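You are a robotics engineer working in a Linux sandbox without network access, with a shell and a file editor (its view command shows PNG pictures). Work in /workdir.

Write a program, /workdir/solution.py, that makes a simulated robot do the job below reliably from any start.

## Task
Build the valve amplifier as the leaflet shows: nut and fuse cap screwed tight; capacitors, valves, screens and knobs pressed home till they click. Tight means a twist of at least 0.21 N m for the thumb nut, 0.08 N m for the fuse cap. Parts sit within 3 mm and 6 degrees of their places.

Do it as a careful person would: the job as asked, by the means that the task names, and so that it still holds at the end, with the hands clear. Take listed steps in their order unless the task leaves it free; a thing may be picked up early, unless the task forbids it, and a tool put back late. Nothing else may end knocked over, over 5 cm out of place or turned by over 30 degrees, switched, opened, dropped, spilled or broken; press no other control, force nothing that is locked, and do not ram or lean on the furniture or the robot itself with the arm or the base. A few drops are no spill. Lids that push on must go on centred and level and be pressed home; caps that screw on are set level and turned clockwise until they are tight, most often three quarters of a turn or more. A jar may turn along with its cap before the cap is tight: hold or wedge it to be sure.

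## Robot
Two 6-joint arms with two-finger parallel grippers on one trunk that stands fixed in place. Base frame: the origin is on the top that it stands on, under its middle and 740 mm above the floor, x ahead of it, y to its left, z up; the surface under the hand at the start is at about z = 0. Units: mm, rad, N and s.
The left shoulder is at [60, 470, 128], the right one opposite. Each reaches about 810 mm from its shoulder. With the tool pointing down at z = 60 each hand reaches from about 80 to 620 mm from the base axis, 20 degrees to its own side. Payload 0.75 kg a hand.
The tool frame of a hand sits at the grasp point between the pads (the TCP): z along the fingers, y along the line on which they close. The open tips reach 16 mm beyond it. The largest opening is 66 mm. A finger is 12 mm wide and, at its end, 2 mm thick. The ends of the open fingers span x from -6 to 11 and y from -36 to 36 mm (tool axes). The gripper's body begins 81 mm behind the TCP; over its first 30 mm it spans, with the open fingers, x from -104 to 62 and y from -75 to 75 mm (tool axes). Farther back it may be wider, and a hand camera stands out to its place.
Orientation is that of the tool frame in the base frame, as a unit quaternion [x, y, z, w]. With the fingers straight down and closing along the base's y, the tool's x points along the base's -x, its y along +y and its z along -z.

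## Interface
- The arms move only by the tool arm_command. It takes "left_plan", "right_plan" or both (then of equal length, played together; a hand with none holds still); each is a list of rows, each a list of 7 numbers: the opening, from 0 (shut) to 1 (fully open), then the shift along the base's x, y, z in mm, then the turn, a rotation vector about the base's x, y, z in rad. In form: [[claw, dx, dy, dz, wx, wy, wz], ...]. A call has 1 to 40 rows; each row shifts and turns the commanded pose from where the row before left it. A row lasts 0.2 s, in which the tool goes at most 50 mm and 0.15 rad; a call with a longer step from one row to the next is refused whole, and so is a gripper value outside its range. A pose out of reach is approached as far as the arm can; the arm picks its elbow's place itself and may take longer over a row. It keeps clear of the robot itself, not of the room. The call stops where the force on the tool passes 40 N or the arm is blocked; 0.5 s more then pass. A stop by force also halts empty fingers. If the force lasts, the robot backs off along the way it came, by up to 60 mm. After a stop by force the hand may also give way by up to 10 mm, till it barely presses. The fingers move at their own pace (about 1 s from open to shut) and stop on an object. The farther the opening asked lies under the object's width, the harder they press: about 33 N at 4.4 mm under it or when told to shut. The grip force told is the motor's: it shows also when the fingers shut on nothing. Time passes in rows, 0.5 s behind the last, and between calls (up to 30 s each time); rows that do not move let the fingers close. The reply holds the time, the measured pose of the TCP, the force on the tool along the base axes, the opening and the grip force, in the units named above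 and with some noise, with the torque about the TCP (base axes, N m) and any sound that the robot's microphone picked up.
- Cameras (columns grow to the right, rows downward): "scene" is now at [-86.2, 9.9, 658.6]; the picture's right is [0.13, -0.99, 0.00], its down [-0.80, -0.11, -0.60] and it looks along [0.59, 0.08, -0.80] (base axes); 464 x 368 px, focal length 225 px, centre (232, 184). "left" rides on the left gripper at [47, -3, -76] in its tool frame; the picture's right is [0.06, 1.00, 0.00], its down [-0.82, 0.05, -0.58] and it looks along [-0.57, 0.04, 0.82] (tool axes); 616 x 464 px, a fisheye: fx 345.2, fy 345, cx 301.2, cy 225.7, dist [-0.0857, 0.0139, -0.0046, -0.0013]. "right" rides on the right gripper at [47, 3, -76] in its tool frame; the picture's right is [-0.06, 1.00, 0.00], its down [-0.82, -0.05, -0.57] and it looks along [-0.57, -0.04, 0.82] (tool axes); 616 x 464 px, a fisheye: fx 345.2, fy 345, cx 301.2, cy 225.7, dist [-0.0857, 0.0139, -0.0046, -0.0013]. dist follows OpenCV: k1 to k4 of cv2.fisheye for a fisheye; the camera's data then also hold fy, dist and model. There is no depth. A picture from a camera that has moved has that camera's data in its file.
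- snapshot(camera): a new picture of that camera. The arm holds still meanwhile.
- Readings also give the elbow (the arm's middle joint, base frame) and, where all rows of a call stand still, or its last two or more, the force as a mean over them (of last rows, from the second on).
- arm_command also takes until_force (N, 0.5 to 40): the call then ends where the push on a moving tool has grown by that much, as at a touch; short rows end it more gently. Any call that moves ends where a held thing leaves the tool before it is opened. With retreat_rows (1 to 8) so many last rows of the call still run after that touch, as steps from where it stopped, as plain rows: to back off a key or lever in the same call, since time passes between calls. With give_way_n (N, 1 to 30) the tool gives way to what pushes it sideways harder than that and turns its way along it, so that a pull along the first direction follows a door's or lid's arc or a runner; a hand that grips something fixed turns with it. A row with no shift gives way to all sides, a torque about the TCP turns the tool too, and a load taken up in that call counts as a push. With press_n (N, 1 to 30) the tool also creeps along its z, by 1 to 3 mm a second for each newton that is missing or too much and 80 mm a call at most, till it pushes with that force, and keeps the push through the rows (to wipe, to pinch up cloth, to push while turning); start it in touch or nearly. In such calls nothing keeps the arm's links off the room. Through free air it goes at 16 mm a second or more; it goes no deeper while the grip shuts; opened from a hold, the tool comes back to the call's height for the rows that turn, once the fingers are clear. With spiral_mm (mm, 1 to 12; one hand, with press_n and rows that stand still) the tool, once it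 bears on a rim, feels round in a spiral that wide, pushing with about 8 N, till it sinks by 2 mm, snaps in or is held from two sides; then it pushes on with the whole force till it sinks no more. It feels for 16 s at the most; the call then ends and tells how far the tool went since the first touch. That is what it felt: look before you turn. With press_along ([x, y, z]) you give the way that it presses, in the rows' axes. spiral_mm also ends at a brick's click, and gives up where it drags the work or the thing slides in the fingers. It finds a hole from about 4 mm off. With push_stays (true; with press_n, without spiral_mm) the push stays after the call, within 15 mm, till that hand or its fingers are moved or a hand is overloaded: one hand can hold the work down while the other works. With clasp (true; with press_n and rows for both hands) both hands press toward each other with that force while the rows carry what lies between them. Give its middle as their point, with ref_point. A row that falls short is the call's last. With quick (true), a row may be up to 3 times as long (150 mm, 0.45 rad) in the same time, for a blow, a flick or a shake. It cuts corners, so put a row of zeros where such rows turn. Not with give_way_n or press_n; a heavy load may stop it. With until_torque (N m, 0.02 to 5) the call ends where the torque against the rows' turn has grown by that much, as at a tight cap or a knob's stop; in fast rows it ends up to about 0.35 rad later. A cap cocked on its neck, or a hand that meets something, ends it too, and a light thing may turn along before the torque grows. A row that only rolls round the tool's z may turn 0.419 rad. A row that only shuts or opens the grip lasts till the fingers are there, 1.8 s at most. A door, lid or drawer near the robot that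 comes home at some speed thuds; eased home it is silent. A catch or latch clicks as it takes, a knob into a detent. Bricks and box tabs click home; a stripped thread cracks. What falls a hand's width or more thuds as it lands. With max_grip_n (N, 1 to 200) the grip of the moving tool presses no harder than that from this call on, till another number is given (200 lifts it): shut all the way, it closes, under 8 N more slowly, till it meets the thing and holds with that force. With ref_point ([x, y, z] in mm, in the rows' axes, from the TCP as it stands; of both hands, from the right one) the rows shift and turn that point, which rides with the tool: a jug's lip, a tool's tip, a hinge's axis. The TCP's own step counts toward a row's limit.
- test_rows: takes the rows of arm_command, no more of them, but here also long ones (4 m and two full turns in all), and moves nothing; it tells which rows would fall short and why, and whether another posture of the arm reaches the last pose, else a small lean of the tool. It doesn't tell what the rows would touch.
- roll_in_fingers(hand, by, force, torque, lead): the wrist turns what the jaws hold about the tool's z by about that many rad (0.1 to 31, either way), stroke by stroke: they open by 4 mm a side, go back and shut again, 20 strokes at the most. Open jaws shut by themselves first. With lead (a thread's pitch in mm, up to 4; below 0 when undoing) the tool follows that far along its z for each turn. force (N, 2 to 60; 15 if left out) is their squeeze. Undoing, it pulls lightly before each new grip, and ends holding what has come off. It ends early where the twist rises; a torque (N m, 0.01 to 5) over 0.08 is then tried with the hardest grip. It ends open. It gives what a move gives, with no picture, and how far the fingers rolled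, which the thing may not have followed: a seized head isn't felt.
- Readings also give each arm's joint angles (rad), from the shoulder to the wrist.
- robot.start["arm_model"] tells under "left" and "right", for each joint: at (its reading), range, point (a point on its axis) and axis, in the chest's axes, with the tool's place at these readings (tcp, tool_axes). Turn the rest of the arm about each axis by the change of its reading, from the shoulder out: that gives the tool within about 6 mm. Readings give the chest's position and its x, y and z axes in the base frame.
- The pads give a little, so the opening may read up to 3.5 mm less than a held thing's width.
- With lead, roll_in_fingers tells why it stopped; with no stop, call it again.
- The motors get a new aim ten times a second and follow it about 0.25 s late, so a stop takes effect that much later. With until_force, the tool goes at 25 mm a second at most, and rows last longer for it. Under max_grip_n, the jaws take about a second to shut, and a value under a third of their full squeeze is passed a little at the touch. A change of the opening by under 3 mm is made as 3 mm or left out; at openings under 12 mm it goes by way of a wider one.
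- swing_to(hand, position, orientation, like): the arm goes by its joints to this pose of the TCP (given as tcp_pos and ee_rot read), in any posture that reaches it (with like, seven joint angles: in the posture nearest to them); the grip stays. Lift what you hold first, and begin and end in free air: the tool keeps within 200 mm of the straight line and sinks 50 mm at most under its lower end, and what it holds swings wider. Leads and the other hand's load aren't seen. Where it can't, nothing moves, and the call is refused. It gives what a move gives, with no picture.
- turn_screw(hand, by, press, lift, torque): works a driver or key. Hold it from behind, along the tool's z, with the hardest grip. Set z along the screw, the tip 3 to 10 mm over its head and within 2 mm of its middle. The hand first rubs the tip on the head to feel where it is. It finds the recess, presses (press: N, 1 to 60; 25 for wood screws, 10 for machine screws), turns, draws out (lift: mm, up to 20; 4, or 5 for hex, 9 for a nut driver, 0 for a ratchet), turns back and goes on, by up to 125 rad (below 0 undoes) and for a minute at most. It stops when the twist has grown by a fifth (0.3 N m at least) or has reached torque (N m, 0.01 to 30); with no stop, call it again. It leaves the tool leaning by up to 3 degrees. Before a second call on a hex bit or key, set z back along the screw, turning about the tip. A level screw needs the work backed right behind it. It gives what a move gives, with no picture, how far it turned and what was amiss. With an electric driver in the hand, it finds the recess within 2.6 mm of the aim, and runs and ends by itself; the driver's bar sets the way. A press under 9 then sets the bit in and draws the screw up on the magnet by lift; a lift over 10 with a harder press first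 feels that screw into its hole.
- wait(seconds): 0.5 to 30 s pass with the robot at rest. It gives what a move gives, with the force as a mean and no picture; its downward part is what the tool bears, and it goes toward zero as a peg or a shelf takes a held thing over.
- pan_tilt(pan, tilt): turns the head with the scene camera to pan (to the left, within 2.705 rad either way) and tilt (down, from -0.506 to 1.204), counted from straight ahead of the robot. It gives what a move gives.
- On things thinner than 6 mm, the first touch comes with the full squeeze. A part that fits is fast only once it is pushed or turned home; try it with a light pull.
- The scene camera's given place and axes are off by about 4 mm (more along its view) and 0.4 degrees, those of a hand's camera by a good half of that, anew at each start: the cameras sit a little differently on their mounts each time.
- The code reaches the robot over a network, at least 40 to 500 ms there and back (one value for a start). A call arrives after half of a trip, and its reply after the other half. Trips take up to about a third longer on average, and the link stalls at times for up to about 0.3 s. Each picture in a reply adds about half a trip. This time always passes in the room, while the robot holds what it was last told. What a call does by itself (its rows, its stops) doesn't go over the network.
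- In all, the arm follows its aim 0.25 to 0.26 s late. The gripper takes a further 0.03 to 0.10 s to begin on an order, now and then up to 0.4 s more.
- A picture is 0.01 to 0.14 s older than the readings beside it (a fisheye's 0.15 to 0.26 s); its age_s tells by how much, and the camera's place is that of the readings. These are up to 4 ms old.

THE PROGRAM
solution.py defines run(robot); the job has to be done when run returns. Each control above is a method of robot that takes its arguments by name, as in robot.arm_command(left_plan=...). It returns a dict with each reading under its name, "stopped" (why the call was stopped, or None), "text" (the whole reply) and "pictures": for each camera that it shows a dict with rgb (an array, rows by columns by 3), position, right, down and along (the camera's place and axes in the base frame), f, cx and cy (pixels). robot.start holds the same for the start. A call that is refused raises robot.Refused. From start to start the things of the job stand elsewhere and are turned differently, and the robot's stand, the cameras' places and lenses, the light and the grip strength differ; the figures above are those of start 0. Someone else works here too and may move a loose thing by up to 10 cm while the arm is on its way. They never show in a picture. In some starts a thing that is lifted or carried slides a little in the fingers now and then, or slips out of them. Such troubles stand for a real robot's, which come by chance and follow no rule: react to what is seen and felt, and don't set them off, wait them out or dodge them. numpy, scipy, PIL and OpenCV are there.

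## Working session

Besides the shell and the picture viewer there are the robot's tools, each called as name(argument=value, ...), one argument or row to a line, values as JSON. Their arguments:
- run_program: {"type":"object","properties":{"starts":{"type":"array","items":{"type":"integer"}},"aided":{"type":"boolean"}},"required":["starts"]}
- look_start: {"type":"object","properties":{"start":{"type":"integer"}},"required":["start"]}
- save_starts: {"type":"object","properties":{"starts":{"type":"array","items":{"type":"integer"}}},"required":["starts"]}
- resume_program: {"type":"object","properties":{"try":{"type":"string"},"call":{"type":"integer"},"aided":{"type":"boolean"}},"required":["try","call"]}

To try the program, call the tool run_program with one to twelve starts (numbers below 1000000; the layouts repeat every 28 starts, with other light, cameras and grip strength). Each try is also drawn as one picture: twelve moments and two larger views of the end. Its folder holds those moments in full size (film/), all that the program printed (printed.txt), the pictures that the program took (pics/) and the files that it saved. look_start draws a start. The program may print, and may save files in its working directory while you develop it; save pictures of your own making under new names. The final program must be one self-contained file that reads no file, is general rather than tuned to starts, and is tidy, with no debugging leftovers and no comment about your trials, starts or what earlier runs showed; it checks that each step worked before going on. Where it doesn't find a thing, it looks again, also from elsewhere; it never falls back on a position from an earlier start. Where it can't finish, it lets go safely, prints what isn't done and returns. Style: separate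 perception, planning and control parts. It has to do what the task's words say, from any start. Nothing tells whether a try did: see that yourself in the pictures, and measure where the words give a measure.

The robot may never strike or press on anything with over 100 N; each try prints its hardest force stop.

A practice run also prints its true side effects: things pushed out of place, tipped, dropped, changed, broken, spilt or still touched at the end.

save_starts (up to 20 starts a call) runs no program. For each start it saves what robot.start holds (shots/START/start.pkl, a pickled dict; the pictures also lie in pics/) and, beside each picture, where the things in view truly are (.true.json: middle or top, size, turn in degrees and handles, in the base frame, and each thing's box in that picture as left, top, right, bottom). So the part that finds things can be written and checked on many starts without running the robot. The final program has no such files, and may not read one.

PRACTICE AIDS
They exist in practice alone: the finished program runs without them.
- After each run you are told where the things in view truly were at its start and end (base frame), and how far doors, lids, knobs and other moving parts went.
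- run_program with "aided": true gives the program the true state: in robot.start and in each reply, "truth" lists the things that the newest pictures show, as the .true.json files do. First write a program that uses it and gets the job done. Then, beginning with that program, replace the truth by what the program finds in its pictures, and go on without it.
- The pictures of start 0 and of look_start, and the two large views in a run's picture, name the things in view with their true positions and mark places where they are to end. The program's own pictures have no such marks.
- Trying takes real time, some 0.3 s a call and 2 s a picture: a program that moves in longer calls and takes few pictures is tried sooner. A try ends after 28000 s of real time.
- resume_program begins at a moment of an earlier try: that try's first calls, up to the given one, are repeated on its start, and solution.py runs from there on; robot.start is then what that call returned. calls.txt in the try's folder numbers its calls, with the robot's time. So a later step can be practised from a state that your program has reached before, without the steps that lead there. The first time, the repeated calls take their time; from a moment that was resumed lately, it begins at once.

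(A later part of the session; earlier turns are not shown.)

```bash
cd /workdir/dev; cat src/20_pictures.py src/22_chassis.py
```

```text
# =====================================================================================================
# Perception: pictures
# =====================================================================================================

FINGER_EDGES = np.array([[[9.0, 3.4, 13.5], [16.0, 17.6, -21.0]],       # front; y counts from the gripping face
                         [[7.0, -0.1, 15.7], [0.5, -0.1, 15.8]],        # tip
                         [[-2.5, 0.2, 12.3], [-22.0, 5.35, -45.0]]])    # back
FINGER_OUTLINE = np.array([[8.6, -0.1, 15.7], [-1.3, -0.1, 15.8], [-12.8, 2.9, -18.0], [-24.3, 5.9, -51.7],
                           [-30.0, 3.0, -80.0], [10.0, 45.0, -80.0], [30.0, 36.0, -51.0], [29.5, 20.0, -49.5],
                           [16.0, 17.6, -21.0], [8.6, 2.5, 15.7]])


class Picture:
    """A camera's picture, with the camera's pose in the base frame as well as it is known."""

    def __init__(self, data, place):
        self.rgb = np.ascontiguousarray(data["rgb"], np.uint8)
        self.place = place
        self.taken = None
        self.focal = np.array([data["f"], data.get("fy", data["f"])], float)
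        self.centre = np.array([data["cx"], data["cy"]], float)
        self.lens = np.array(data["dist"], float) if data.get("model") == "fisheye" else None
        self.blocked = np.zeros(self.rgb.shape[:2], np.uint8)
        if self.lens is not None:
            self.blocked[:] = 1
            cv2.circle(self.blocked, tuple(self.centre.astype(int)), int(0.885 * self.focal[0]), 0, -1)

    @property
    def eye(self):
        return self.place[:3, 3]

    @property
    @lru_cache(maxsize=1)
    def smooth(self):
        return cv2.GaussianBlur(self.rgb.astype(np.float32), (0, 0), 0.8) + 8

    @cached_property
    def margin(self):
        """The blocked pixels, with those near them and near the border."""
        return cv2.dilate(self.blocked, np.ones((41, 41)), borderType=cv2.BORDER_CONSTANT, borderValue=1)

    def bent(self, angle):
        a, k = angle * angle, self.lens
        return angle * (1 + a * (k[0] + a * (k[1] + a * (k[2] + a * k[3]))))

    def pixels(self, local):
        """Where points given in the camera's axes show."""
        if self.lens is None:
            return local[..., :2] / np.maximum(local[..., 2:], 1e-3) * self.focal + self.centre
        off = np.hypot(local[..., 0], local[..., 1]) + 1e-9
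        angle = np.arctan2(off, local[..., 2])
        radius = self.bent(np.minimum(angle, 1.2)) + np.maximum(angle - 1.2, 0)
        return local[..., :2] * (radius / off)[..., None] * self.focal + self.centre

    def project(self, points, place=None):
        place = self.place if place is None else place
        return self.pixels((points - place[:3, 3]) @ place[:3, :3])

    def rays(self, pixels):
        flat = (np.asarray(pixels, float) - self.centre) / self.focal
        if self.lens is None:
            return unit(np.concatenate([flat, np.ones_like(flat[..., :1])], -1)) @ self.place[:3, :3].T
        radius = np.linalg.norm(flat, axis=-1, keepdims=True) + 1e-12
        angles = np.linspace(0, 1.25, 500)
        angle = np.interp(radius, self.bent(angles), angles)
        return np.concatenate([flat * np.sin(angle) / radius, np.cos(angle)], -1) @ self.place[:3, :3].T

    def on_level(self, pixels, height):
        """The points at that height which the pixels show."""
        rays = self.rays(pixels)
        return self.eye + rays * (height - self.eye[2]) / np.minimum(rays[..., 2:], -0.02)

    def sees(self, points, blocked=None):
        return sample(self.blocked if blocked is None else blocked, self.project(points), 1) == 0

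    def block_fingers(self, tool, gap):
        for side in (-1, 1):
            ring = (FINGER_OUTLINE + [0, gap / 2, 0]) * [1, side, 1]
            dense = np.concatenate([np.linspace(a, b, 6) for a, b in zip(ring, np.roll(ring, -1, 0))])
            outline = np.round(self.project(carry(tool, dense))).astype(np.int32)
            cv2.fillPoly(self.blocked, [outline], 1)
            cv2.polylines(self.blocked, [outline], True, 1, 5)

    def behind(self, cylinders):
        """The blocked pixels, with those that these cylinders cover."""
        blocked = self.blocked.copy()
        angles = np.arange(12)[:, None] * math.pi / 6
        for *middle, ax, ay, az, radius, half in cylinders:
            axis = np.array([ax, ay, az])
            first, second = square_to(axis)
            ring = middle + (radius + 1.5) * (np.cos(angles) * first + np.sin(angles) * second)
            corners = self.project(np.r_[ring + axis * half, ring - axis * half])
            cv2.fillConvexPoly(blocked, cv2.convexHull(np.round(corners).astype(np.int32)), 1)
        return blocked


def sample(image, pixels, outside=0):
    """The image's values at pixel positions of any shape."""
    flat = np.asarray(pixels, np.float32).reshape(-1, 2)
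    count = len(flat)
    rows = np.zeros((count // 1024 + 1, 1024, 2), np.float32)
    rows.reshape(-1, 2)[:count] = flat
    kind = cv2.INTER_NEAREST if image.dtype == np.uint8 else cv2.INTER_LINEAR
    values = cv2.remap(image, rows, None, kind, borderValue=(outside,) * 4)
    return values.reshape((-1,) + image.shape[2:])[:count].reshape(pixels.shape[:-1] + image.shape[2:])


class Scan:
    """Short lines across the edges that a model predicts, on which the real edges are looked for."""

    STEP = 0.25

    def __init__(self, pixels, along, towards, reach, blocked):
        across = unit(np.stack([-along[:, 1], along[:, 0]], 1))
        self.across = across * np.where((across * towards).sum(1) < 0, -1, 1)[:, None]
        self.pixels = pixels
        self.offsets = np.arange(-reach, reach + 0.01, self.STEP)
        self.free = sample(blocked, self.line(0), 1) == 0

    def line(self, shift):
        return self.pixels[:, None] + (self.offsets + shift)[None, :, None] * self.across[:, None]

    def rise(self, image, width=0.75):
        return sample(image, self.line(width)) - sample(image, self.line(-width))

    def ridge(self, image):
        return sample(image, self.line(0)) - (sample(image, self.line(-2)) + sample(image, self.line(2))) / 2

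    def peaks(self, response, least):
        """The best place on each line, and whether it is a clear peak in free view."""
        best = np.where(self.free, response, -np.inf).argmax(1)
        rows, inner = np.arange(len(best)), np.clip(best, 1, len(self.offsets) - 2)
        good = (best == inner) & (response[rows, best] > least) & self.free[rows, inner - 1] & self.free[rows, inner + 1]
        return self.pixels + self.offsets[best][:, None] * self.across, good


def robust_fit(misses, start, spread, tolerance, rounds=4):
    """Minimises misses(x), in pixels and with outliers, near x = 0; returns x and the data's information."""
    x = np.array(start, float)
    for _ in range(rounds):
        miss = misses(x)
        slopes = np.array([(misses(x + d) - miss) / d.sum() for d in np.diag(np.minimum(spread, 1) * 1e-3)])
        weighted = slopes / (1 + (miss / tolerance) ** 2) / tolerance ** 2
        information = weighted @ slopes.T
        x -= np.linalg.solve(information + np.diag(spread ** -2.0), weighted @ miss + x / spread ** 2)
    return x, information


def camera_seat(pictures, mount):
    """Where a hand's camera truly sits, from the outline of the open fingers in several of its pictures."""
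    image, picture = sum(p.smooth.max(-1) / np.median(p.smooth.max(-1)) for p in pictures) / len(pictures), pictures[0]
    points, along, outward = [], [], []
    for side in (-1, 1):
        for (a, b), out in zip(FINGER_EDGES, ([1, 0, 0], [0, -1, 0], [0, -1, 0])):
            count = 8 if np.linalg.norm(b - a) < 10 else 16
            points += list((np.linspace(a, b, count) + [0, MAX_GAP / 2, 0]) * [1, side, 1])
            along += [unit(b - a) * [1, side, 1]] * count
            outward += [np.array(out) * [1, side, 1]] * count
    points, along, outward = np.array(points), np.array(along), np.array(outward)
    shift, spread = np.zeros(6), np.array([2.0] * 3 + [0.002] * 3)
    for reach in (26, 14, 7, 4, 2):
        place = nudged(mount, shift)
        pixels = picture.project(points, place)
        scan = Scan(pixels, picture.project(points + 0.1 * along, place) - pixels,
                    picture.project(points + 0.1 * outward, place) - pixels, reach, np.zeros_like(picture.blocked))
        found, good = scan.peaks(scan.rise(image), 0.03)
        shift, _ = robust_fit(lambda x: ((picture.project(points, nudged(mount, x)) - found) * scan.across).sum(1)[good],
                              shift, spread, max(0.5, reach / 4))
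    return nudged(mount, shift) if good.mean() > 0.5 else None


def climb(score, guesses, spread, rounds=4, count=480):
    """Random search: keeps the best guesses and scatters new ones ever closer around them."""
    random = np.random.default_rng(0)
    for _ in range(rounds):
        best = guesses[np.argsort(-score(guesses))[:3 + count // 50]]
        guesses = np.r_[best, np.resize(best, (count, len(spread))) + random.normal(size=(count, len(spread))) * spread]
        spread = spread * 0.45
    scores = score(guesses)
    return guesses[scores.argmax()], scores.max()


# =====================================================================================================
# Perception: the chassis, which is also the target that the arms are calibrated on
# =====================================================================================================

class ChassisMarks:
    """The chassis's outline, pad, rings and dial dots as short edge pieces, in the chassis frame."""

    BORDER, RING_EDGE, THIN_RING, DOT = range(4)

    def __init__(self):
        rows = []
        hx, hy = DECK_HALF[0] - 0.6, DECK_HALF[1] - 0.6
        for s in (-1, 1):
            rows += [([x, s * hy, DECK], [0, s, 0], self.BORDER, "edge") for x in np.arange(-156, 157, 6.0)]
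            rows += [([s * hx, y, DECK], [s, 0, 0], self.BORDER, "edge") for y in np.arange(-96, 97, 6.0)]
        for n in (heading(a) for a in np.arange(24) * math.pi / 12):
            rows.append((np.r_[BOLT, DECK] + PAD_RADIUS * n, -n, self.BORDER, "BOLT"))
            for name, (x, y, inner, outer) in VALVE_RINGS.items():
                rows.append((np.array([x, y, RIM_TOP]) + inner * n, n, self.RING_EDGE, name))
                rows.append((np.array([x, y, RIM_TOP]) + outer * n, -n, self.RING_EDGE, name))
            for name, (x, y, radius) in CLIP_RINGS.items():
                rows.append((np.array([x, y, RIM_TOP]) + radius * n, n, self.THIN_RING, name))
        for x, y in DIALS.values():
            for angle in np.radians(np.linspace(-45, 225, 11)):
                place = np.array([x, y, DECK]) + DIAL_RADIUS * heading(angle)
                rows += [(place, n, self.DOT, "dial") for n in ([1, 0, 0], [0, 1, 0])]
        self.points, self.normals = (np.array([row[i] for row in rows], float) for i in (0, 1))
        self.kinds, self.owners = (np.array([row[i] for row in rows]) for i in (2, 3))


MARKS = ChassisMarks()


def blueness(picture):
    return np.log(picture.smooth[..., 2] / picture.smooth[..., 0])


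def chassis_likeness(picture, blur):
    """A function that scores many camera poses (chassis frame) by how well the chassis would fit the picture."""
    free = 1 - picture.blocked.astype(np.float32)
    blue = cv2.GaussianBlur(np.clip(blueness(picture) * 5, -1, 1) * free, (0, 0), blur)
    light = np.log(picture.smooth.mean(-1))
    size = 2 * int(5 * blur) + 3
    spots = np.clip(light - cv2.medianBlur(np.uint8(light * 40), size) / 40, 0, 0.6).astype(np.float32)
    spots *= free * (cv2.blur(blue, (size, size)) > 0.2)
    spots = cv2.GaussianBlur(spots, (0, 0), blur) - cv2.GaussianBlur(spots, (0, 0), 4 * blur)
    edge, rings = np.flatnonzero(MARKS.owners == "edge")[::3], np.flatnonzero(np.isin(MARKS.kinds, (1, 2)))[::5]
    points = np.r_[MARKS.points[edge] - 5 * MARKS.normals[edge], MARKS.points[edge] + 5 * MARKS.normals[edge],
                   MARKS.points[rings]]

    def score(rots, eyes):
        pixels = picture.pixels((points[None] - eyes[:, None]) @ rots)
        sides = sample(blue, pixels[:, :2 * len(edge)])
        return (sides[:, :len(edge)].sum(1) - sides[:, len(edge):].sum(1)
                + 10 * sample(spots, pixels[:, 2 * len(edge):]).sum(1))
    return score


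def find_chassis(picture):
    """The chassis frame from a picture of the whole table, or None."""
    likeness = chassis_likeness(picture, 1.0)

    def score(guesses):
        back = Rotation.from_rotvec(-guesses[:, 2:] * UP).as_matrix()
        eyes = picture.eye - np.c_[guesses[:, :2], np.zeros(len(guesses))]
        return likeness(back @ picture.place[:3, :3], np.einsum("nij,nj->ni", back, eyes))

    grid = np.stack(np.meshgrid(np.arange(60, 620, 4.0), np.arange(-450, 550, 4.0), [DECK], indexing="ij"), -1)[:, :, 0]
    blue = (sample(blueness(picture), picture.project(grid), -1) > 0.12).astype(np.float32)
    middle = grid[np.unravel_index(cv2.GaussianBlur(blue, (0, 0), 20).argmax(), blue.shape)][:2]
    random = np.random.default_rng(0)
    guesses = np.c_[middle + random.normal(size=(6000, 2)) * 22, random.uniform(0, math.pi, 6000)]
    first, _ = climb(score, guesses, np.array([8, 8, 0.06]))
    results = [climb(score, (first + [0, 0, half])[None], np.array([3, 3, 0.02])) for half in (0, math.pi)]
    (x, y, yaw), value = max(results, key=lambda result: result[1])
    return pose(rotation(UP * yaw), [x, y, 0]) if value > 45 else None


def search_chassis(picture, camera):
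    """The camera's pose in the chassis frame from a guess that may be many degrees off."""
    likeness = chassis_likeness(picture, 3.0)

    def score(guesses):
        return likeness(Rotation.from_rotvec(guesses[:, :3]).as_matrix() @ camera[:3, :3],
                        camera[:3, 3] + guesses[:, 3:] * camera[:3, 2])

    spread = np.array([0.08, 0.08, 0.08, 8.0])
    best, _ = climb(score, np.random.default_rng(0).normal(size=(3000, 4)) * spread, 0.4 * spread)
    return nudged(camera, np.r_[best[3] * camera[:3, 2], best[:3]])


def slide_chassis(picture, camera):
    """The camera's pose in the chassis frame, if the chassis may have slid on the table since the guess was made."""
    likeness = chassis_likeness(picture, 3.0)

    def moved(guesses):
        rots = Rotation.from_rotvec(guesses[:, 2:] * UP).as_matrix()
        return rots @ camera[:3, :3], camera[:3, 3] + guesses * [1, 1, 0]

    spread = np.array([16.0, 16.0, 0.09])
    best, _ = climb(lambda guesses: likeness(*moved(guesses)), np.random.default_rng(0).normal(size=(4000, 3)) * spread, 0.25 * spread)
    return pose(*(value[0] for value in moved(best[None])))


def track_chassis(picture, camera, blocked, hidden, reaches, spread):
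    """Refines the camera's pose in the chassis frame on the chassis's edges.

    Returns the pose, its information matrix and the share of the marks in view that fit it.
    """
    keep = ~np.isin(MARKS.owners, list(hidden))
    points, normals, kinds = MARKS.points[keep], MARKS.normals[keep], MARKS.kinds[keep]
    blue, light = blueness(picture), picture.smooth.mean(-1)
    step, information, fitting, expected = np.zeros(6), np.zeros((6, 6)), 0, 0
    for reach in reaches:
        place = nudged(camera, step)
        pixels = picture.project(points, place)
        towards = picture.project(points + 0.1 * normals, place) - pixels
        scan = Scan(pixels, picture.project(points + 0.1 * np.cross(normals, UP), place) - pixels, towards, reach, blocked)
        facing = (unit(place[:3, 3] - points) * normals).sum(1)
        usable = scan.free.all(1) & (np.linalg.norm(towards, axis=1) > 0.05) & ((kinds != MARKS.RING_EDGE) | (facing > -0.03))
        if usable.sum() < 25:
            return camera, information, 0.0
        level = np.median(sample(light, pixels[usable]))
        response = np.select([kinds[:, None] == MARKS.BORDER, kinds[:, None] == MARKS.RING_EDGE],
                             [-3 * scan.rise(blue, 0.5), scan.rise(light, 0.5) / level], scan.ridge(light) / level)
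        found, good = scan.peaks(response, 0.1)
        good &= usable

        def misses(x):
            return ((picture.project(points[good], nudged(camera, x)) - found[good]) * scan.across[good]).sum(1)

        if good.sum() < 20:
            return camera, information, 0.0
        step, information = robust_fit(misses, step, spread, max(0.5, reach / 4), 3)
        fitting, expected = (np.abs(misses(step)) < 0.8).sum(), usable.sum()
    return nudged(camera, step), information, fitting / expected


class Calibration:
    """The arms' joint errors and the chassis's place, fitted to every sighting of the chassis so far."""

    PER_ARM = 22
    SPREAD = np.array([0.06] * 6 + [0.006] * 4 + [0.008] * 6 + [1.0] * 3 + [0.003] * 3)
    USUAL = np.array([1.0, 0.3, 1.3, 0.0, 1.5, 0.0])
    UNMODELLED = np.array([0.5] * 3 + [0.0022] * 3)

    def __init__(self):
        self.arms = {side: Kinematics(side) for side in SIDES}
        self.mounts = {side: pose(rotation(np.radians(turn)), place) for side, (turn, place) in CAMERA_MOUNTS.items()}
        self.errors = {side: np.zeros(self.PER_ARM) for side in SIDES}
        self.chassis_guesses, self.chassis_places, self.sightings = [], [], []
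        self.covariance = None

    @property
    def chassis(self):
        return self.chassis_frame(self.chassis_places[-1])

    @staticmethod
    def chassis_frame(place):
        return pose(rotation(UP * place[2]), [place[0], place[1], 0])

    def new_chassis_place(self, frame):
        place = np.array([frame[0, 3], frame[1, 3], math.atan2(frame[1, 0], frame[0, 0])])
        self.chassis_guesses.append(place)
        self.chassis_places.append(place.copy())

    def error_terms(self, side, q):
        """How each fitted number turns the joints at this posture: zero offsets, sag, scale."""
        torques = self.arms[side].weight_torques(*self.arms[side].chain(q))
        return np.c_[np.eye(6), np.diag(torques)[:, 1:5], np.diag(q - self.USUAL)]

    def true_joints(self, side, read):
        return read + self.error_terms(side, read) @ self.errors[side][:16]

    def read_joints(self, side, true):
        read = true
        for _ in range(2):
            read = read + true - self.true_joints(side, read)
        return read

    def mount(self, side):
        return nudged(self.mounts[side], self.errors[side][16:] * [0, 0, 0, 1, 1, 1])

    def tool(self, side, read):
        return self.arms[side].forward(self.true_joints(side, read))

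    def add(self, side, read, camera, information):
        """Takes in one sighting: the camera's pose in the chassis frame at these joint readings."""
        noise = np.linalg.inv(0.25 * information + 1e-6 * np.eye(6)) + np.diag(self.UNMODELLED ** 2)
        self.sightings.append((side, read, self.error_terms(side, read), camera, np.linalg.inv(noise),
                               len(self.chassis_places) - 1))
        for _ in range(3 if len(self.sightings) < 12 else 1):
            self.refit()

    def camera_slopes(self, side, read, terms):
        """The camera's fitted pose, and how it shifts and turns with each of that arm's numbers."""
        tool, points, axes = self.arms[side].chain(read + terms @ self.errors[side][:16])
        camera = tool @ nudged(self.mounts[side], self.errors[side][16:])
        joints = np.r_[np.cross(axes, camera[:3, 3] - points).T, axes.T] @ terms
        return camera, np.c_[joints, np.kron(np.eye(2), tool[:3, :3])]

    def worth(self, side, read):
        """How much a sighting at this posture would tell."""
        slopes = self.camera_slopes(side, read, self.error_terms(side, read))[1] / self.UNMODELLED[:, None]
        own = slice(self.PER_ARM * SIDES.index(side), self.PER_ARM * (SIDES.index(side) + 1))
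        return np.linalg.slogdet(np.eye(6) + slopes @ self.covariance[own, own] @ slopes.T / 2)[1]

    def refit(self):
        n = self.PER_ARM
        spread = np.r_[self.SPREAD, self.SPREAD, np.tile([8.0, 8.0, 0.03], len(self.chassis_places))]
        normal = np.diag(spread ** -2.0)
        pull = -normal @ np.r_[self.errors["left"], self.errors["right"],
                               (np.array(self.chassis_places) - self.chassis_guesses).ravel()]
        for side, read, terms, seen, weight, epoch in self.sightings:
            slopes, first, column = np.zeros((6, len(spread))), n * SIDES.index(side), 2 * n + 3 * epoch
            camera, slopes[:, first:first + n] = self.camera_slopes(side, read, terms)
            chassis = self.chassis_frame(self.chassis_places[epoch])
            slopes[0, column] = slopes[1, column + 1] = -1
            slopes[:, column + 2] = -np.r_[np.cross(UP, camera[:3, 3] - chassis[:3, 3]), UP]
            slopes = np.kron(np.eye(2), chassis[:3, :3].T) @ slopes
            miss = step_between(inverse(chassis) @ camera, seen)
            trust = 1.0 if len(self.sightings) < 8 else 1 / (1 + miss @ weight @ miss / 40)
            normal += trust * slopes.T @ weight @ slopes
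            pull += trust * slopes.T @ weight @ miss
        self.covariance = np.linalg.inv(normal)
        change = self.covariance @ pull
        for i, side in enumerate(SIDES):
            self.errors[side] += change[n * i:n * i + n]
        for i, place in enumerate(self.chassis_places):
            place += change[2 * n + 3 * i:2 * n + 3 * i + 3]
```

```bash
cd /workdir/dev; cat src/24_table.py src/26_parts.py src/50_scout.py
```

```text
# =====================================================================================================
# Perception: the leaflet and the bare table
# =====================================================================================================

def find_leaflet(picture, chassis):
    """The frame of the leaflet's lower edge (x towards its back), which stands behind the chassis."""
    width, height = LEAFLET_SIZE
    across, up = np.linspace(-width / 2, width / 2, 30), np.linspace(0, height, 20)
    border = np.array([(y, h, 0, s) for y in across for h, s in ((0, -1), (height, 1))]
                      + [(s * width / 2, h, s, 0) for h in up for s in (-1, 1)])
    flat = np.r_[border[:, :2] - 5 * border[:, 2:], border[:, :2] + 7 * border[:, 2:]]
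    points = np.c_[flat[:, 1] * math.sin(LEAFLET_LEAN), flat[:, 0], flat[:, 1] * math.cos(LEAFLET_LEAN)]
    white = np.log(cv2.dilate(picture.smooth.min(-1), np.ones((2, 2))))

    def score(guesses):
        turned = points @ Rotation.from_rotvec(-guesses[:, 2:] * UP).as_matrix()
        sides = sample(white, picture.project(turned + np.c_[guesses[:, :2], np.zeros(len(guesses))][:, None]))
        return np.clip(sides[:, :len(border)] - sides[:, len(border):], -0.3, 0.3).sum(1)

    middle = np.array([530.0, chassis[1, 3], 0.0])
    guesses = middle + np.random.default_rng(0).uniform(-1, 1, (8000, 3)) * [130, 220, 0.2]
    (x, y, yaw), _ = climb(score, guesses, np.array([8, 12, 0.03]))
    return pose(rotation(UP * yaw), [x, y, 0])


# =====================================================================================================
# Perception: the parts
# =====================================================================================================

def tones(picture):
    """Each pixel's warmth, greenness and lightness, counted from those of the wood around it."""
    r, g, b = np.moveaxis(np.log(picture.smooth), -1, 0)
    values = np.dstack([r - b, g - (r + b) / 2, g])
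    small = values[::8, ::8]
    wood = (np.abs(small[..., 0] - 0.7) < 0.35) & (np.abs(small[..., 1] - 0.06) < 0.15) & (small[..., 2] > 3.7)
    wood &= picture.blocked[::8, ::8] == 0
    usual = np.median(small[wood], 0) if wood.sum() > 25 else np.array([0.65, 0.05, 4.8])
    wood &= np.abs(small[..., 0] - usual[0] + 0.3 * np.maximum(small[..., 2] - usual[2], 0)) < 0.17
    sums = cv2.GaussianBlur(np.dstack([(small - usual) * wood[..., None], wood]).astype(np.float32), (0, 0), 4)
    local = (usual + sums[..., :3] / (sums[..., 3:] + 0.03)).astype(np.float32)
    return values - cv2.resize(local, values.shape[1::-1])


@lru_cache(maxsize=1)
def looks_of(picture):
    """For each look, an image that runs from -1 (unlike it) to 1 (like it); 0 where the view is blocked."""
    warm, green, light = np.moveaxis(tones(picture), -1, 0)
    bright = np.clip(light, 0, 1)
    looks = np.zeros((GLASS + 1,) + warm.shape, np.float32)

    def define(look, *margins):
        looks[look] = np.clip(np.min(margins, 0), -1, 1) * (picture.blocked == 0)

    define(WARM, (warm + 0.28) * 5)
    define(WOOD, (0.17 - np.abs(warm)) * 10, (0.08 - np.abs(green)) * 20, (light + 0.8) * 4)
    define(BLUE, (-0.255 - green - 0.15 * warm + 0.5 * np.clip(-0.9 - warm, 0, 0.3)) * 9, (-0.4 - warm) * 4)
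    define(GREEN, (green - 0.15) * 7, (-0.05 - warm) * 4)
    define(RED, (-0.17 - green) * 7, (warm + 0.3) * 4)
    define(ORANGE, (warm - 0.25 + 0.6 * bright) * 3.5, (0.17 - green) * 12, (green + 0.15) * 10)
    define(YELLOW, (green + 0.08 * np.clip(warm, 0, 1) - 0.13 + 0.1 * bright) * 9, (warm + 0.8 * bright + 0.05) * 4)
    define(GREY, (-0.23 - warm) * 5, (light + 1.5 * np.minimum(warm + 0.55, 0) + 0.33) * 4, (0.08 - green) * 12, (green + 0.17) * 15)
    define(BRASS, (light - 0.25) * 4, (-0.1 - warm) * 5, np.minimum((green + 0.08) * 15, 0.6))
    define(BAND, np.maximum((green - 0.035) * 14, -0.2), np.maximum((warm + 0.35) * 4, -0.2))
    define(LIT, (light + 0.6) * 2.5)
    define(SHADE, (-0.35 - light) * 2.5)
    define(SMOKY, (-0.2 - warm) * 6, (warm + 0.74) * 8, (0.1 - green) * 12, (green + 0.19) * 15, 1.1 - 2.5 * np.clip(light, 0, 0.6))
    define(DARK, (-0.66 - light - 0.8 * warm) * 3, (warm - light + 0.27) * 4, (0.1 - green) * 10, (green + 0.17) * 15)
    define(SILVER, (-0.3 - warm) * 5, (warm + 1.0) * 6, (0.1 - green) * 12, (green + 0.2) * 15)
    define(SMOKY, np.maximum(looks[SMOKY], looks[DARK]))
    define(BRASS, np.maximum(looks[BRASS], looks[YELLOW]))
    define(MIRROR, -np.maximum(np.maximum(looks[BLUE], 0.5 * looks[DARK]), 0))
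    return looks


def cast(kind, feet, axes, eye, rays, grown=0.0):
    """For each pose (foot, axis) of a part and each ray, the look that the ray meets; -1 where it passes by."""
    offsets, axes, rays = (np.asarray(v, np.float32) for v in (eye - feet, axes, rays))
    start, climb_rate = (offsets * axes).sum(1)[:, None], axes @ rays.T
    climb_rate[np.abs(climb_rate) < 1e-5] = 1e-5
    a = np.maximum(1 - climb_rate ** 2, 1e-6)
    b = offsets @ rays.T - climb_rate * start
    spare = b * b - a * ((offsets ** 2).sum(1)[:, None] - start ** 2)
    nearest, met = np.full(a.shape, np.inf, np.float32), np.full(a.shape, -1, np.int8)
    for low, high, radius, look in kind.guise(axes[0, 2] > 0.7)[1]:
        root = np.sqrt(np.maximum(spare + a * (radius + grown) ** 2, 0))
        ends = (low - grown - start) / climb_rate, (high + grown - start) / climb_rate
        wall, face = (-b - root) / a, np.minimum(*ends)
        enter = np.maximum(wall, face)
        hit = (enter < np.minimum((root - b) / a, np.maximum(*ends))) & (enter < nearest)
        if look == GLASS:
            met[hit & (met < 0)] = GLASS
            continue
        if look == METAL:
            outward = offsets[:, 2:] + enter * rays[:, 2] - (start + enter * climb_rate) * axes[:, 2:]
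            upward = rays[:, 2] + 2 * np.where(wall > face, root * outward / radius ** 2, -climb_rate * axes[:, 2:])
            look = np.where(upward > 0.05, GREY, MIRROR)
        nearest, met = np.where(hit, enter, nearest), np.where(hit, look, met).astype(np.int8)
    return met


class Patch:
    """The rays of a picture through a ball, with the looks that they show."""

    def __init__(self, picture, middle, radius, count):
        self.eye = picture.eye
        across, up = square_to(unit(middle - self.eye))
        index = np.arange(count) + 0.5
        distance = np.linalg.norm(middle - self.eye)
        reach = radius * distance / math.sqrt(max(distance ** 2 - radius ** 2, 0.3 * distance ** 2)) * np.sqrt(index / count)
        points = middle + (reach * np.cos(2.39996 * index))[:, None] * across + (reach * np.sin(2.39996 * index))[:, None] * up
        self.rays = unit(points - self.eye)
        pixels = picture.project(points)
        self.free = sample(picture.blocked, pixels, 1) == 0
        self.looks = np.array([sample(image, pixels) for image in looks_of(picture)] + [np.zeros(count)])

    def scores(self, kind, feet, axes):
        met = cast(kind, feet, axes, self.eye, self.rays)
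        return (self.looks[met, np.arange(len(self.rays))] * np.where(met == BAND, 3, 1)).sum(1)

    def judge(self, kind, foot, axis):
        """How well a part at this pose fits (1 at best), and how much of it is in view."""
        met, grown = (cast(kind, foot[None], axis[None], self.eye, self.rays, size)[0] for size in (0, 1.5))
        around = (cast(kind, foot[None], axis[None], self.eye, self.rays, 6)[0] >= 0) & (grown < 0) & self.free
        values = self.looks[met, np.arange(len(met))]
        groups = [values[(met == look) & self.free] for look in range(BLUE, MIRROR)]
        weights = np.sqrt([len(group) for group in groups])
        if not weights.any() or not around.any():
            return 0.0, 0.0
        inside = sum(weight * group.mean() for weight, group in zip(weights, groups) if weight) / weights.sum()
        spill = (self.looks[kind.guise(axis[2] > 0.7)[0], around] > 0).mean()
        return float(inside + values[met >= MIRROR].sum() / (met >= 0).sum() - 1.5 * spill), float(self.free[met >= 0].mean())


def resting(kind, state, guesses, level=0.0):
    """Feet and axes for rows of (x, y, heading) of a part's middle."""
    if state == LYING:
        axes = np.c_[np.cos(guesses[:, 2]), np.sin(guesses[:, 2]), np.zeros(len(guesses))]
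    else:
        axes = np.tile(UP if state == STANDING else -UP, (len(guesses), 1))
    height = level + (kind.radius if state == LYING else kind.height / 2)
    return np.c_[guesses[:, :2], np.full(len(guesses), height)] - axes * kind.height / 2, axes


def fit_resting(picture, kind, state, middle, heading_guess, doubt, level=0.0, rays=500):
    """Fits a part that rests on a level, near a guess of its middle and of its heading (None: any)."""
    size = math.hypot(kind.radius, kind.height / 2)
    turn = 0.0 if state != LYING else doubt / 40
    guesses = np.random.default_rng(0).normal(size=(400 if heading_guess is None else 80, 3)) * [doubt, doubt, turn] / 2
    guesses[:, :2] += middle[:2]
    guesses[:, 2] += np.linspace(0, 2 * math.pi, len(guesses)) if heading_guess is None else heading_guess
    middle = np.r_[middle[:2], level + (kind.radius if state == LYING else kind.height / 2)]
    for count, spread in ((400, doubt / 3), (rays, doubt / 16 + 0.4)):
        patch = Patch(picture, middle, size + 3 * spread + 6, count)
        best, value = climb(lambda g: patch.scores(kind, *resting(kind, state, g, level)), guesses,
                            np.array([spread, spread, spread / 25]), 3, 60)
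        guesses, middle[:2] = best[None], best[:2]
    feet, axes = resting(kind, state, np.array([best, best + [0, 0, math.pi]]), level)
    lead = np.subtract(*patch.scores(kind, feet, axes))
    index = int(lead < 0)
    part = Part(kind, feet[index], axes[index], *patch.judge(kind, feet[index], axes[index]), abs(lead) / max(value, 1))
    if kind is FUSE_STAND:
        part.fit = min(part.fit, rim_contrast(picture, part))
    return part


def rim_contrast(picture, stand):
    """How clearly the wooden stand's top is lighter than what lies around it."""
    ring = np.array([heading(angle) for angle in np.arange(24) * math.pi / 12])
    inner, outer = (stand.foot + UP * STAND_TOP + (stand.kind.radius + step) * ring for step in (-2, 2))
    contrast = np.log(sample(picture.smooth, picture.project(inner), 1) / sample(picture.smooth, picture.project(outer), 1))
    free = picture.sees(inner) & picture.sees(outer)
    return float(np.clip(10 * contrast[free, 0], -1, 1).mean()) if free.sum() > 8 else 0.0


def way_round_by_ends(picture, tube):
    """Evidence that a lying capacitor or screen points as its axis says: its metal top mirrors the wood."""
    for sign in (1, -1):
        end = tube.middle + sign * tube.axis * tube.kind.height / 2
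        facing = sign * tube.axis @ unit(picture.eye - end)
        points = end + np.array([y * np.cross(UP, tube.axis) + z * UP for y in (-9, -7, 7, 9) for z in (-3, 0, 3)])
        if facing > 0.25:
            seen = sample(looks_of(picture)[WARM], picture.project(points)).mean()
            return sign * seen * min(4 * (facing - 0.25), 1) * min(250 / np.linalg.norm(picture.eye - end), 1)
    return 0.0


def seeds(picture, look, room):
    """Pixels in the middle of patches of a look that lie on the wood, with each patch's half width in mm."""
    looks = looks_of(picture)
    image = cv2.GaussianBlur(np.maximum(looks[look], 0), (0, 0), 1.5)
    depth = cv2.distanceTransform((image > 0.2).astype(np.uint8), cv2.DIST_L2, 3) + image
    rows, columns = np.nonzero((depth >= cv2.dilate(depth, np.ones((21, 21)))) & (image > 0.3))
    order = np.argsort(-depth[rows, columns])
    pixels = np.c_[columns, rows][order].astype(float)
    spots = picture.on_level(pixels, 15.0)
    distance = np.linalg.norm(spots - picture.eye, axis=1)
    ring = spots[:, None] + 50 * np.array([heading(a) for a in np.arange(16) * math.pi / 8])
    wood = sample(looks[WOOD], picture.project(ring)) * (room.from_furniture(ring) > 10)
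    good = (wood.sum(1) > 0.5) & (distance < 450) & room.in_work_area(spots) & ~room.hidden(picture.eye, spots)
    return zip(pixels[good], (depth[rows, columns][order] * distance / picture.focal[0])[good])


def find_loose(picture, room, kinds, any_state=False):
    """Every part of these kinds that the picture seems to show on the table."""
    finds = []
    guises = [(kind, state, *kind.guise(state == STANDING)) for kind in kinds
              for state in ((STANDING, LYING, UPSIDE_DOWN) if any_state else (kind.usually,))]
    for look in sorted({key for _, _, key, _ in guises}, key=lambda look: (look == GREY, look)):
        for pixel, half_width in seeds(picture, look, room):
            ray = picture.rays(pixel)[None]
            if any(f.fit > 0.4 and cast(f.kind, f.foot[None], f.axis[None], picture.eye, ray, 2)[0, 0] >= 0 for f in finds):
                continue
            for kind, state, _, pieces in (guise for guise in guises if guise[2] == look):
                size = max(radius for *_, radius, shown in pieces if shown in (look, METAL, DARK, BRASS))
                if not 0.3 * size < half_width < 1.35 * size + 2 + (state != LYING) * size * kind.height / 150:
                    continue
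                start = picture.on_level(pixel, kind.radius if state == LYING else 0.85 * kind.height)
                find = fit_resting(picture, kind, state, start, None if state == LYING else 0.0,
                                   8 + kind.height / 3 if state == LYING else 4 + size / 2)
                if find.fit > 0.15 and find.view > 0.6 and room.from_furniture(find.core * [1, 1, 0] + UP * 15).min() > kind.radius - 3:
                    finds.append(find)
    return finds


def overlap(a, b):
    """How deep two parts would lie in each other."""
    apart = np.linalg.norm((a.core[:, None] - b.core)[..., :2], axis=-1).min()
    return a.kind.radius + b.kind.radius - apart


def refit(picture, part, doubt, rays=500):
    """A part fitted anew in a picture, as round as it was, with what the picture tells for that way round."""
    seen = fit_resting(picture, part.kind, part.state, part.middle, part.heading, doubt, part.level, rays)
    seen = seen if seen.axis @ part.axis >= 0 else seen.reversed()
    if seen.state == LYING:
        seen.way_round = way_round_by_ends(picture, seen) * (seen.fit > 0.2) if seen.kind in TUBES else 5 * seen.way_round * max(seen.fit, 0)
    return seen


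def averaged(find, fits, eyes):
    """One pose from a find's fits in several pictures; it fits the worse the less they agree."""
    weights = np.array([(f.view * 250 / max(np.linalg.norm(f.middle - eye), 200)) ** 3 for f, eye in zip(fits, eyes)])
    support = np.array([f.fit for f in fits]) * weights
    if not (support > 0).any():
        return Part(find.kind, find.foot, find.axis)
    trust = np.maximum(support, 0) ** 2
    axis, middle = unit(trust @ [f.axis for f in fits]), trust @ [f.middle for f in fits] / trust.sum()
    scatter = np.array([np.linalg.norm(f.middle - middle) + 20 * np.linalg.norm(np.cross(f.axis, axis)) for f in fits])
    fit = np.minimum(support, support / (1 + (scatter / 8) ** 4)).sum() / (weights.sum() + 0.3)
    way_round = [f.way_round for f in fits] @ (np.ones(len(fits)) if find.kind in TUBES else weights)
    part = Part(find.kind, middle - axis * find.kind.height / 2, axis, fit, 1.0, way_round)
    return part if way_round >= 0 else part.reversed()


def take_stock(pictures, room, wanted, known=(), any_state=False):
    """The best finds in the pictures for the wanted numbers of each kind, apart from the known parts."""
    candidates = []
    for find in sorted((f for p in pictures for f in find_loose(p, room, wanted, any_state)), key=lambda f: -f.fit):
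        if not any(c.kind is find.kind and c.state == find.state and np.linalg.norm(c.middle - find.middle) < 10 for c in candidates):
            candidates.append(find)
    fits, eyes = {find: [] for find in candidates}, {find: [] for find in candidates}
    for picture in pictures:
        for find in candidates:
            middle = find.middle[None]
            if np.linalg.norm(middle - picture.eye) < 480 and picture.sees(middle)[0] and not room.hidden(picture.eye, middle)[0]:
                fits[find].append(refit(picture, find, 6))
                eyes[find].append(picture.eye)
    chosen = []
    for find in sorted((averaged(c, fits[c], eyes[c]) for c in candidates), key=lambda f: -f.fit):
        lacking = sum(c.kind is find.kind for c in chosen) < wanted[find.kind]
        if lacking and find.fit > 0.15 and all(overlap(find, other) < 8 for other in (*chosen, *known)):
            chosen.append(find)
    return chosen


def bare_cells(picture, cells):
    """Which cells of the table the picture shows as bare wood."""
    rays = cells - picture.eye
    distance = np.linalg.norm(rays, axis=-1)
    wood = sample(cv2.blur(looks_of(picture)[WOOD], (3, 3)), picture.project(cells))
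    return (wood > 0.1) & (distance < 650) & (rays[..., 2] < -0.35 * distance)


# =====================================================================================================
# Control: looking around
# =====================================================================================================

class Scout:
    """Takes the cameras around: calibrates the arms, maps the table and keeps track of the parts."""

    def __init__(self, rig):
        self.rig, self.model = rig, rig.calibration
        self.room, self.spots, self.views = None, None, {}

    def find_furniture(self):
        picture = self.rig.overview()
        chassis = find_chassis(picture)
        if chassis is None:
            raise Trouble("the chassis is not in view")
        self.model.new_chassis_place(chassis)
        self.room = self.rig.room = Room(self.model, find_leaflet(picture, chassis))

    def view(self, hand, index):
        hand.claw = 1.0
        hand.travel(self.views[hand.side].postures[index], rest=3)
        return hand.look()

    def sight_chassis(self, picture, rough):
        """Adds what the picture tells of the chassis to the calibration."""
        side, joints, _ = picture.taken
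        camera = inverse(self.model.chassis) @ picture.place
        if rough:
            camera = search_chassis(picture, camera)
        camera, information, share = track_chassis(picture, camera, picture.blocked, [], (8, 5, 3, 2), np.array([10] * 3 + [0.1] * 3))
        if share > 0.6:
            self.model.add(side, joints, camera, information)
        return share > 0.6

    def survey(self):
        for hand in self.rig.hands.values():
            hand.move(hand.parking)
        self.find_furniture()
        spots = self.room.cells[::4, ::4].reshape(-1, 3) + UP * 10
        spots = self.spots = spots[self.room.in_work_area(spots) & (np.abs(spots[:, 0] - 350) < 320) & (self.room.from_furniture(spots) > 12)]
        unseen, pictures = np.ones(len(spots), bool), []
        for side, hand in self.rig.hands.items():
            template = hand.picture(self.rig.robot.start)
            views = self.views[side] = ViewPlanner(self.room, side, template)
            cover, first, sighted = views.coverage(spots), len(pictures), 0
            while sighted < 6:
                index = views.for_calibration(hand.posture)
                if index is None or len(pictures) - first > 14:
                    raise Trouble(f"the {side} hand's camera does not make out the chassis")
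                pictures.append(self.view(hand, index))
                sighted += self.sight_chassis(pictures[-1], sighted < 3)
                unseen &= ~cover[index] | (sighted < 3)
            own = (spots[:, 1] > self.model.chassis[1, 3] - 40) | (side == "right")
            for _ in range(10):
                gains = cover[:, unseen & own].sum(1)
                index = views.choose(gains * (gains >= 6), hand.posture, 35)
                if index is None:
                    break
                pictures.append(self.view(hand, index))
                self.sight_chassis(pictures[-1], False)
                unseen &= ~cover[index]
            hand.park()
            seat = camera_seat(pictures[first:], self.model.mounts[side])
            if seat is not None:
                self.model.mounts[side] = seat
            for _ in range(3):
                self.model.refit()
        for picture in pictures:
            self.rig.place(picture)
        self.book(take_stock(pictures, self.room, KIT), pictures)

    def book(self, parts, pictures):
        self.room.parts += parts
        for picture in pictures:
            self.room.bare |= bare_cells(picture, self.room.cells)
        self.room.update_clutter()

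    def sweep(self, near, radius):
        """New pictures of the table around a place."""
        spots = self.spots[np.linalg.norm(self.spots - near, axis=1) < radius]
        unseen, pictures = np.ones(len(spots), bool), []
        for side in sorted(SIDES, key=lambda side: np.linalg.norm(self.model.arms[side].shoulder - near)):
            views = self.views[side]
            views.refresh()
            cover = views.coverage(spots)
            for _ in range(10):
                gains = cover[:, unseen].sum(1)
                index = views.choose(gains * (gains >= 6), self.rig.hands[side].posture, 35)
                if index is None:
                    break
                pictures.append(self.view(self.rig.use(side), index))
                unseen &= ~cover[index]
        return pictures

    def search(self, kind, near):
        """Looks for a part that is not where it was: around that place first, then all over the table."""
        for radius in (150, 2000):
            pictures = self.sweep(near, radius)
            found = take_stock(pictures, self.room, {kind: 1}, self.room.parts, any_state=kind is not FUSE_STAND)
            note('search', kind.name, radius, [(f.middle, f.state, round(f.fit, 2)) for f in found])
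            self.book(found, pictures)
            if found:
                return

    def inspect(self, hand, part):
        """Fits a part anew in a picture from where the hand stands, and books it so."""
        picture = hand.look()
        seen = refit(picture, part, 8, 2000)
        if part.state == LYING:
            seen.way_round += part.way_round
            seen = seen if seen.way_round >= 0 else seen.reversed()
        elif part.kind.usually == LYING:
            seen = max(seen, refit(picture, part.reversed(), 8, 2000), key=lambda fit: fit.fit)
        note('look', part.kind.name, seen.state, 'fit', float(seen.fit), 'view', seen.view, 'way', float(part.way_round), float(seen.way_round), 'moved', seen.middle - part.middle, 'turn', math.degrees(math.acos(np.clip(seen.axis @ part.axis, -1, 1))))
        self.room.parts.remove(part)
        if seen.fit < 0.17:
            raise Trouble(f"the {part.kind.name} is not where it was")
        self.room.parts.append(seen)
        return seen

    def look_at_end(self, side, tube):
        """Looks along a lying capacitor or screen, to tell which way round it lies."""
        views, hand = self.views[side], self.rig.use(side)
        views.refresh()
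        rays = views.cameras[:, :3, 3] - tube.middle
        gains = np.maximum(np.abs(unit(rays) @ tube.axis) - 0.4, 0) / np.linalg.norm(rays, axis=1) * views.sight(tube.core, 330).all(1)
        index = views.choose(gains ** 2, hand.posture, 35)
        if index is None:
            return tube
        hand.claw = 1.0
        hand.travel(views.postures[index], rest=3)
        return self.inspect(hand, tube)

    def chassis_seen(self, picture, held):
        """The chassis frame as a hand's camera sees it from close by, past the part in the fingers."""
        side, joints, _ = picture.taken
        guess = inverse(self.model.chassis) @ picture.place
        blocked = picture.behind([row for part in (*self.room.parts, *self.room.seated, held) for row in part.cylinders()])
        hidden = ["BOLT"] * bool(self.room.filled)
        for rough in (False, True):
            camera, information, share = track_chassis(picture, slide_chassis(picture, guess) if rough else guess, blocked, hidden,
                                                       (8, 5, 3, 2), np.array([2.0] * 3 + [0.008] * 3))
            note('track', float(share), 'shift', (picture.place @ inverse(camera) @ inverse(self.model.chassis) @ np.r_[held.foot, 1])[:3] - held.foot)
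            if share > 0.6:
                self.model.new_chassis_place(picture.place @ inverse(camera))
                self.model.add(side, joints, camera, information)
                self.rig.place(picture)
                return picture.place @ inverse(camera)
        raise Trouble("the chassis is not where it was")
```

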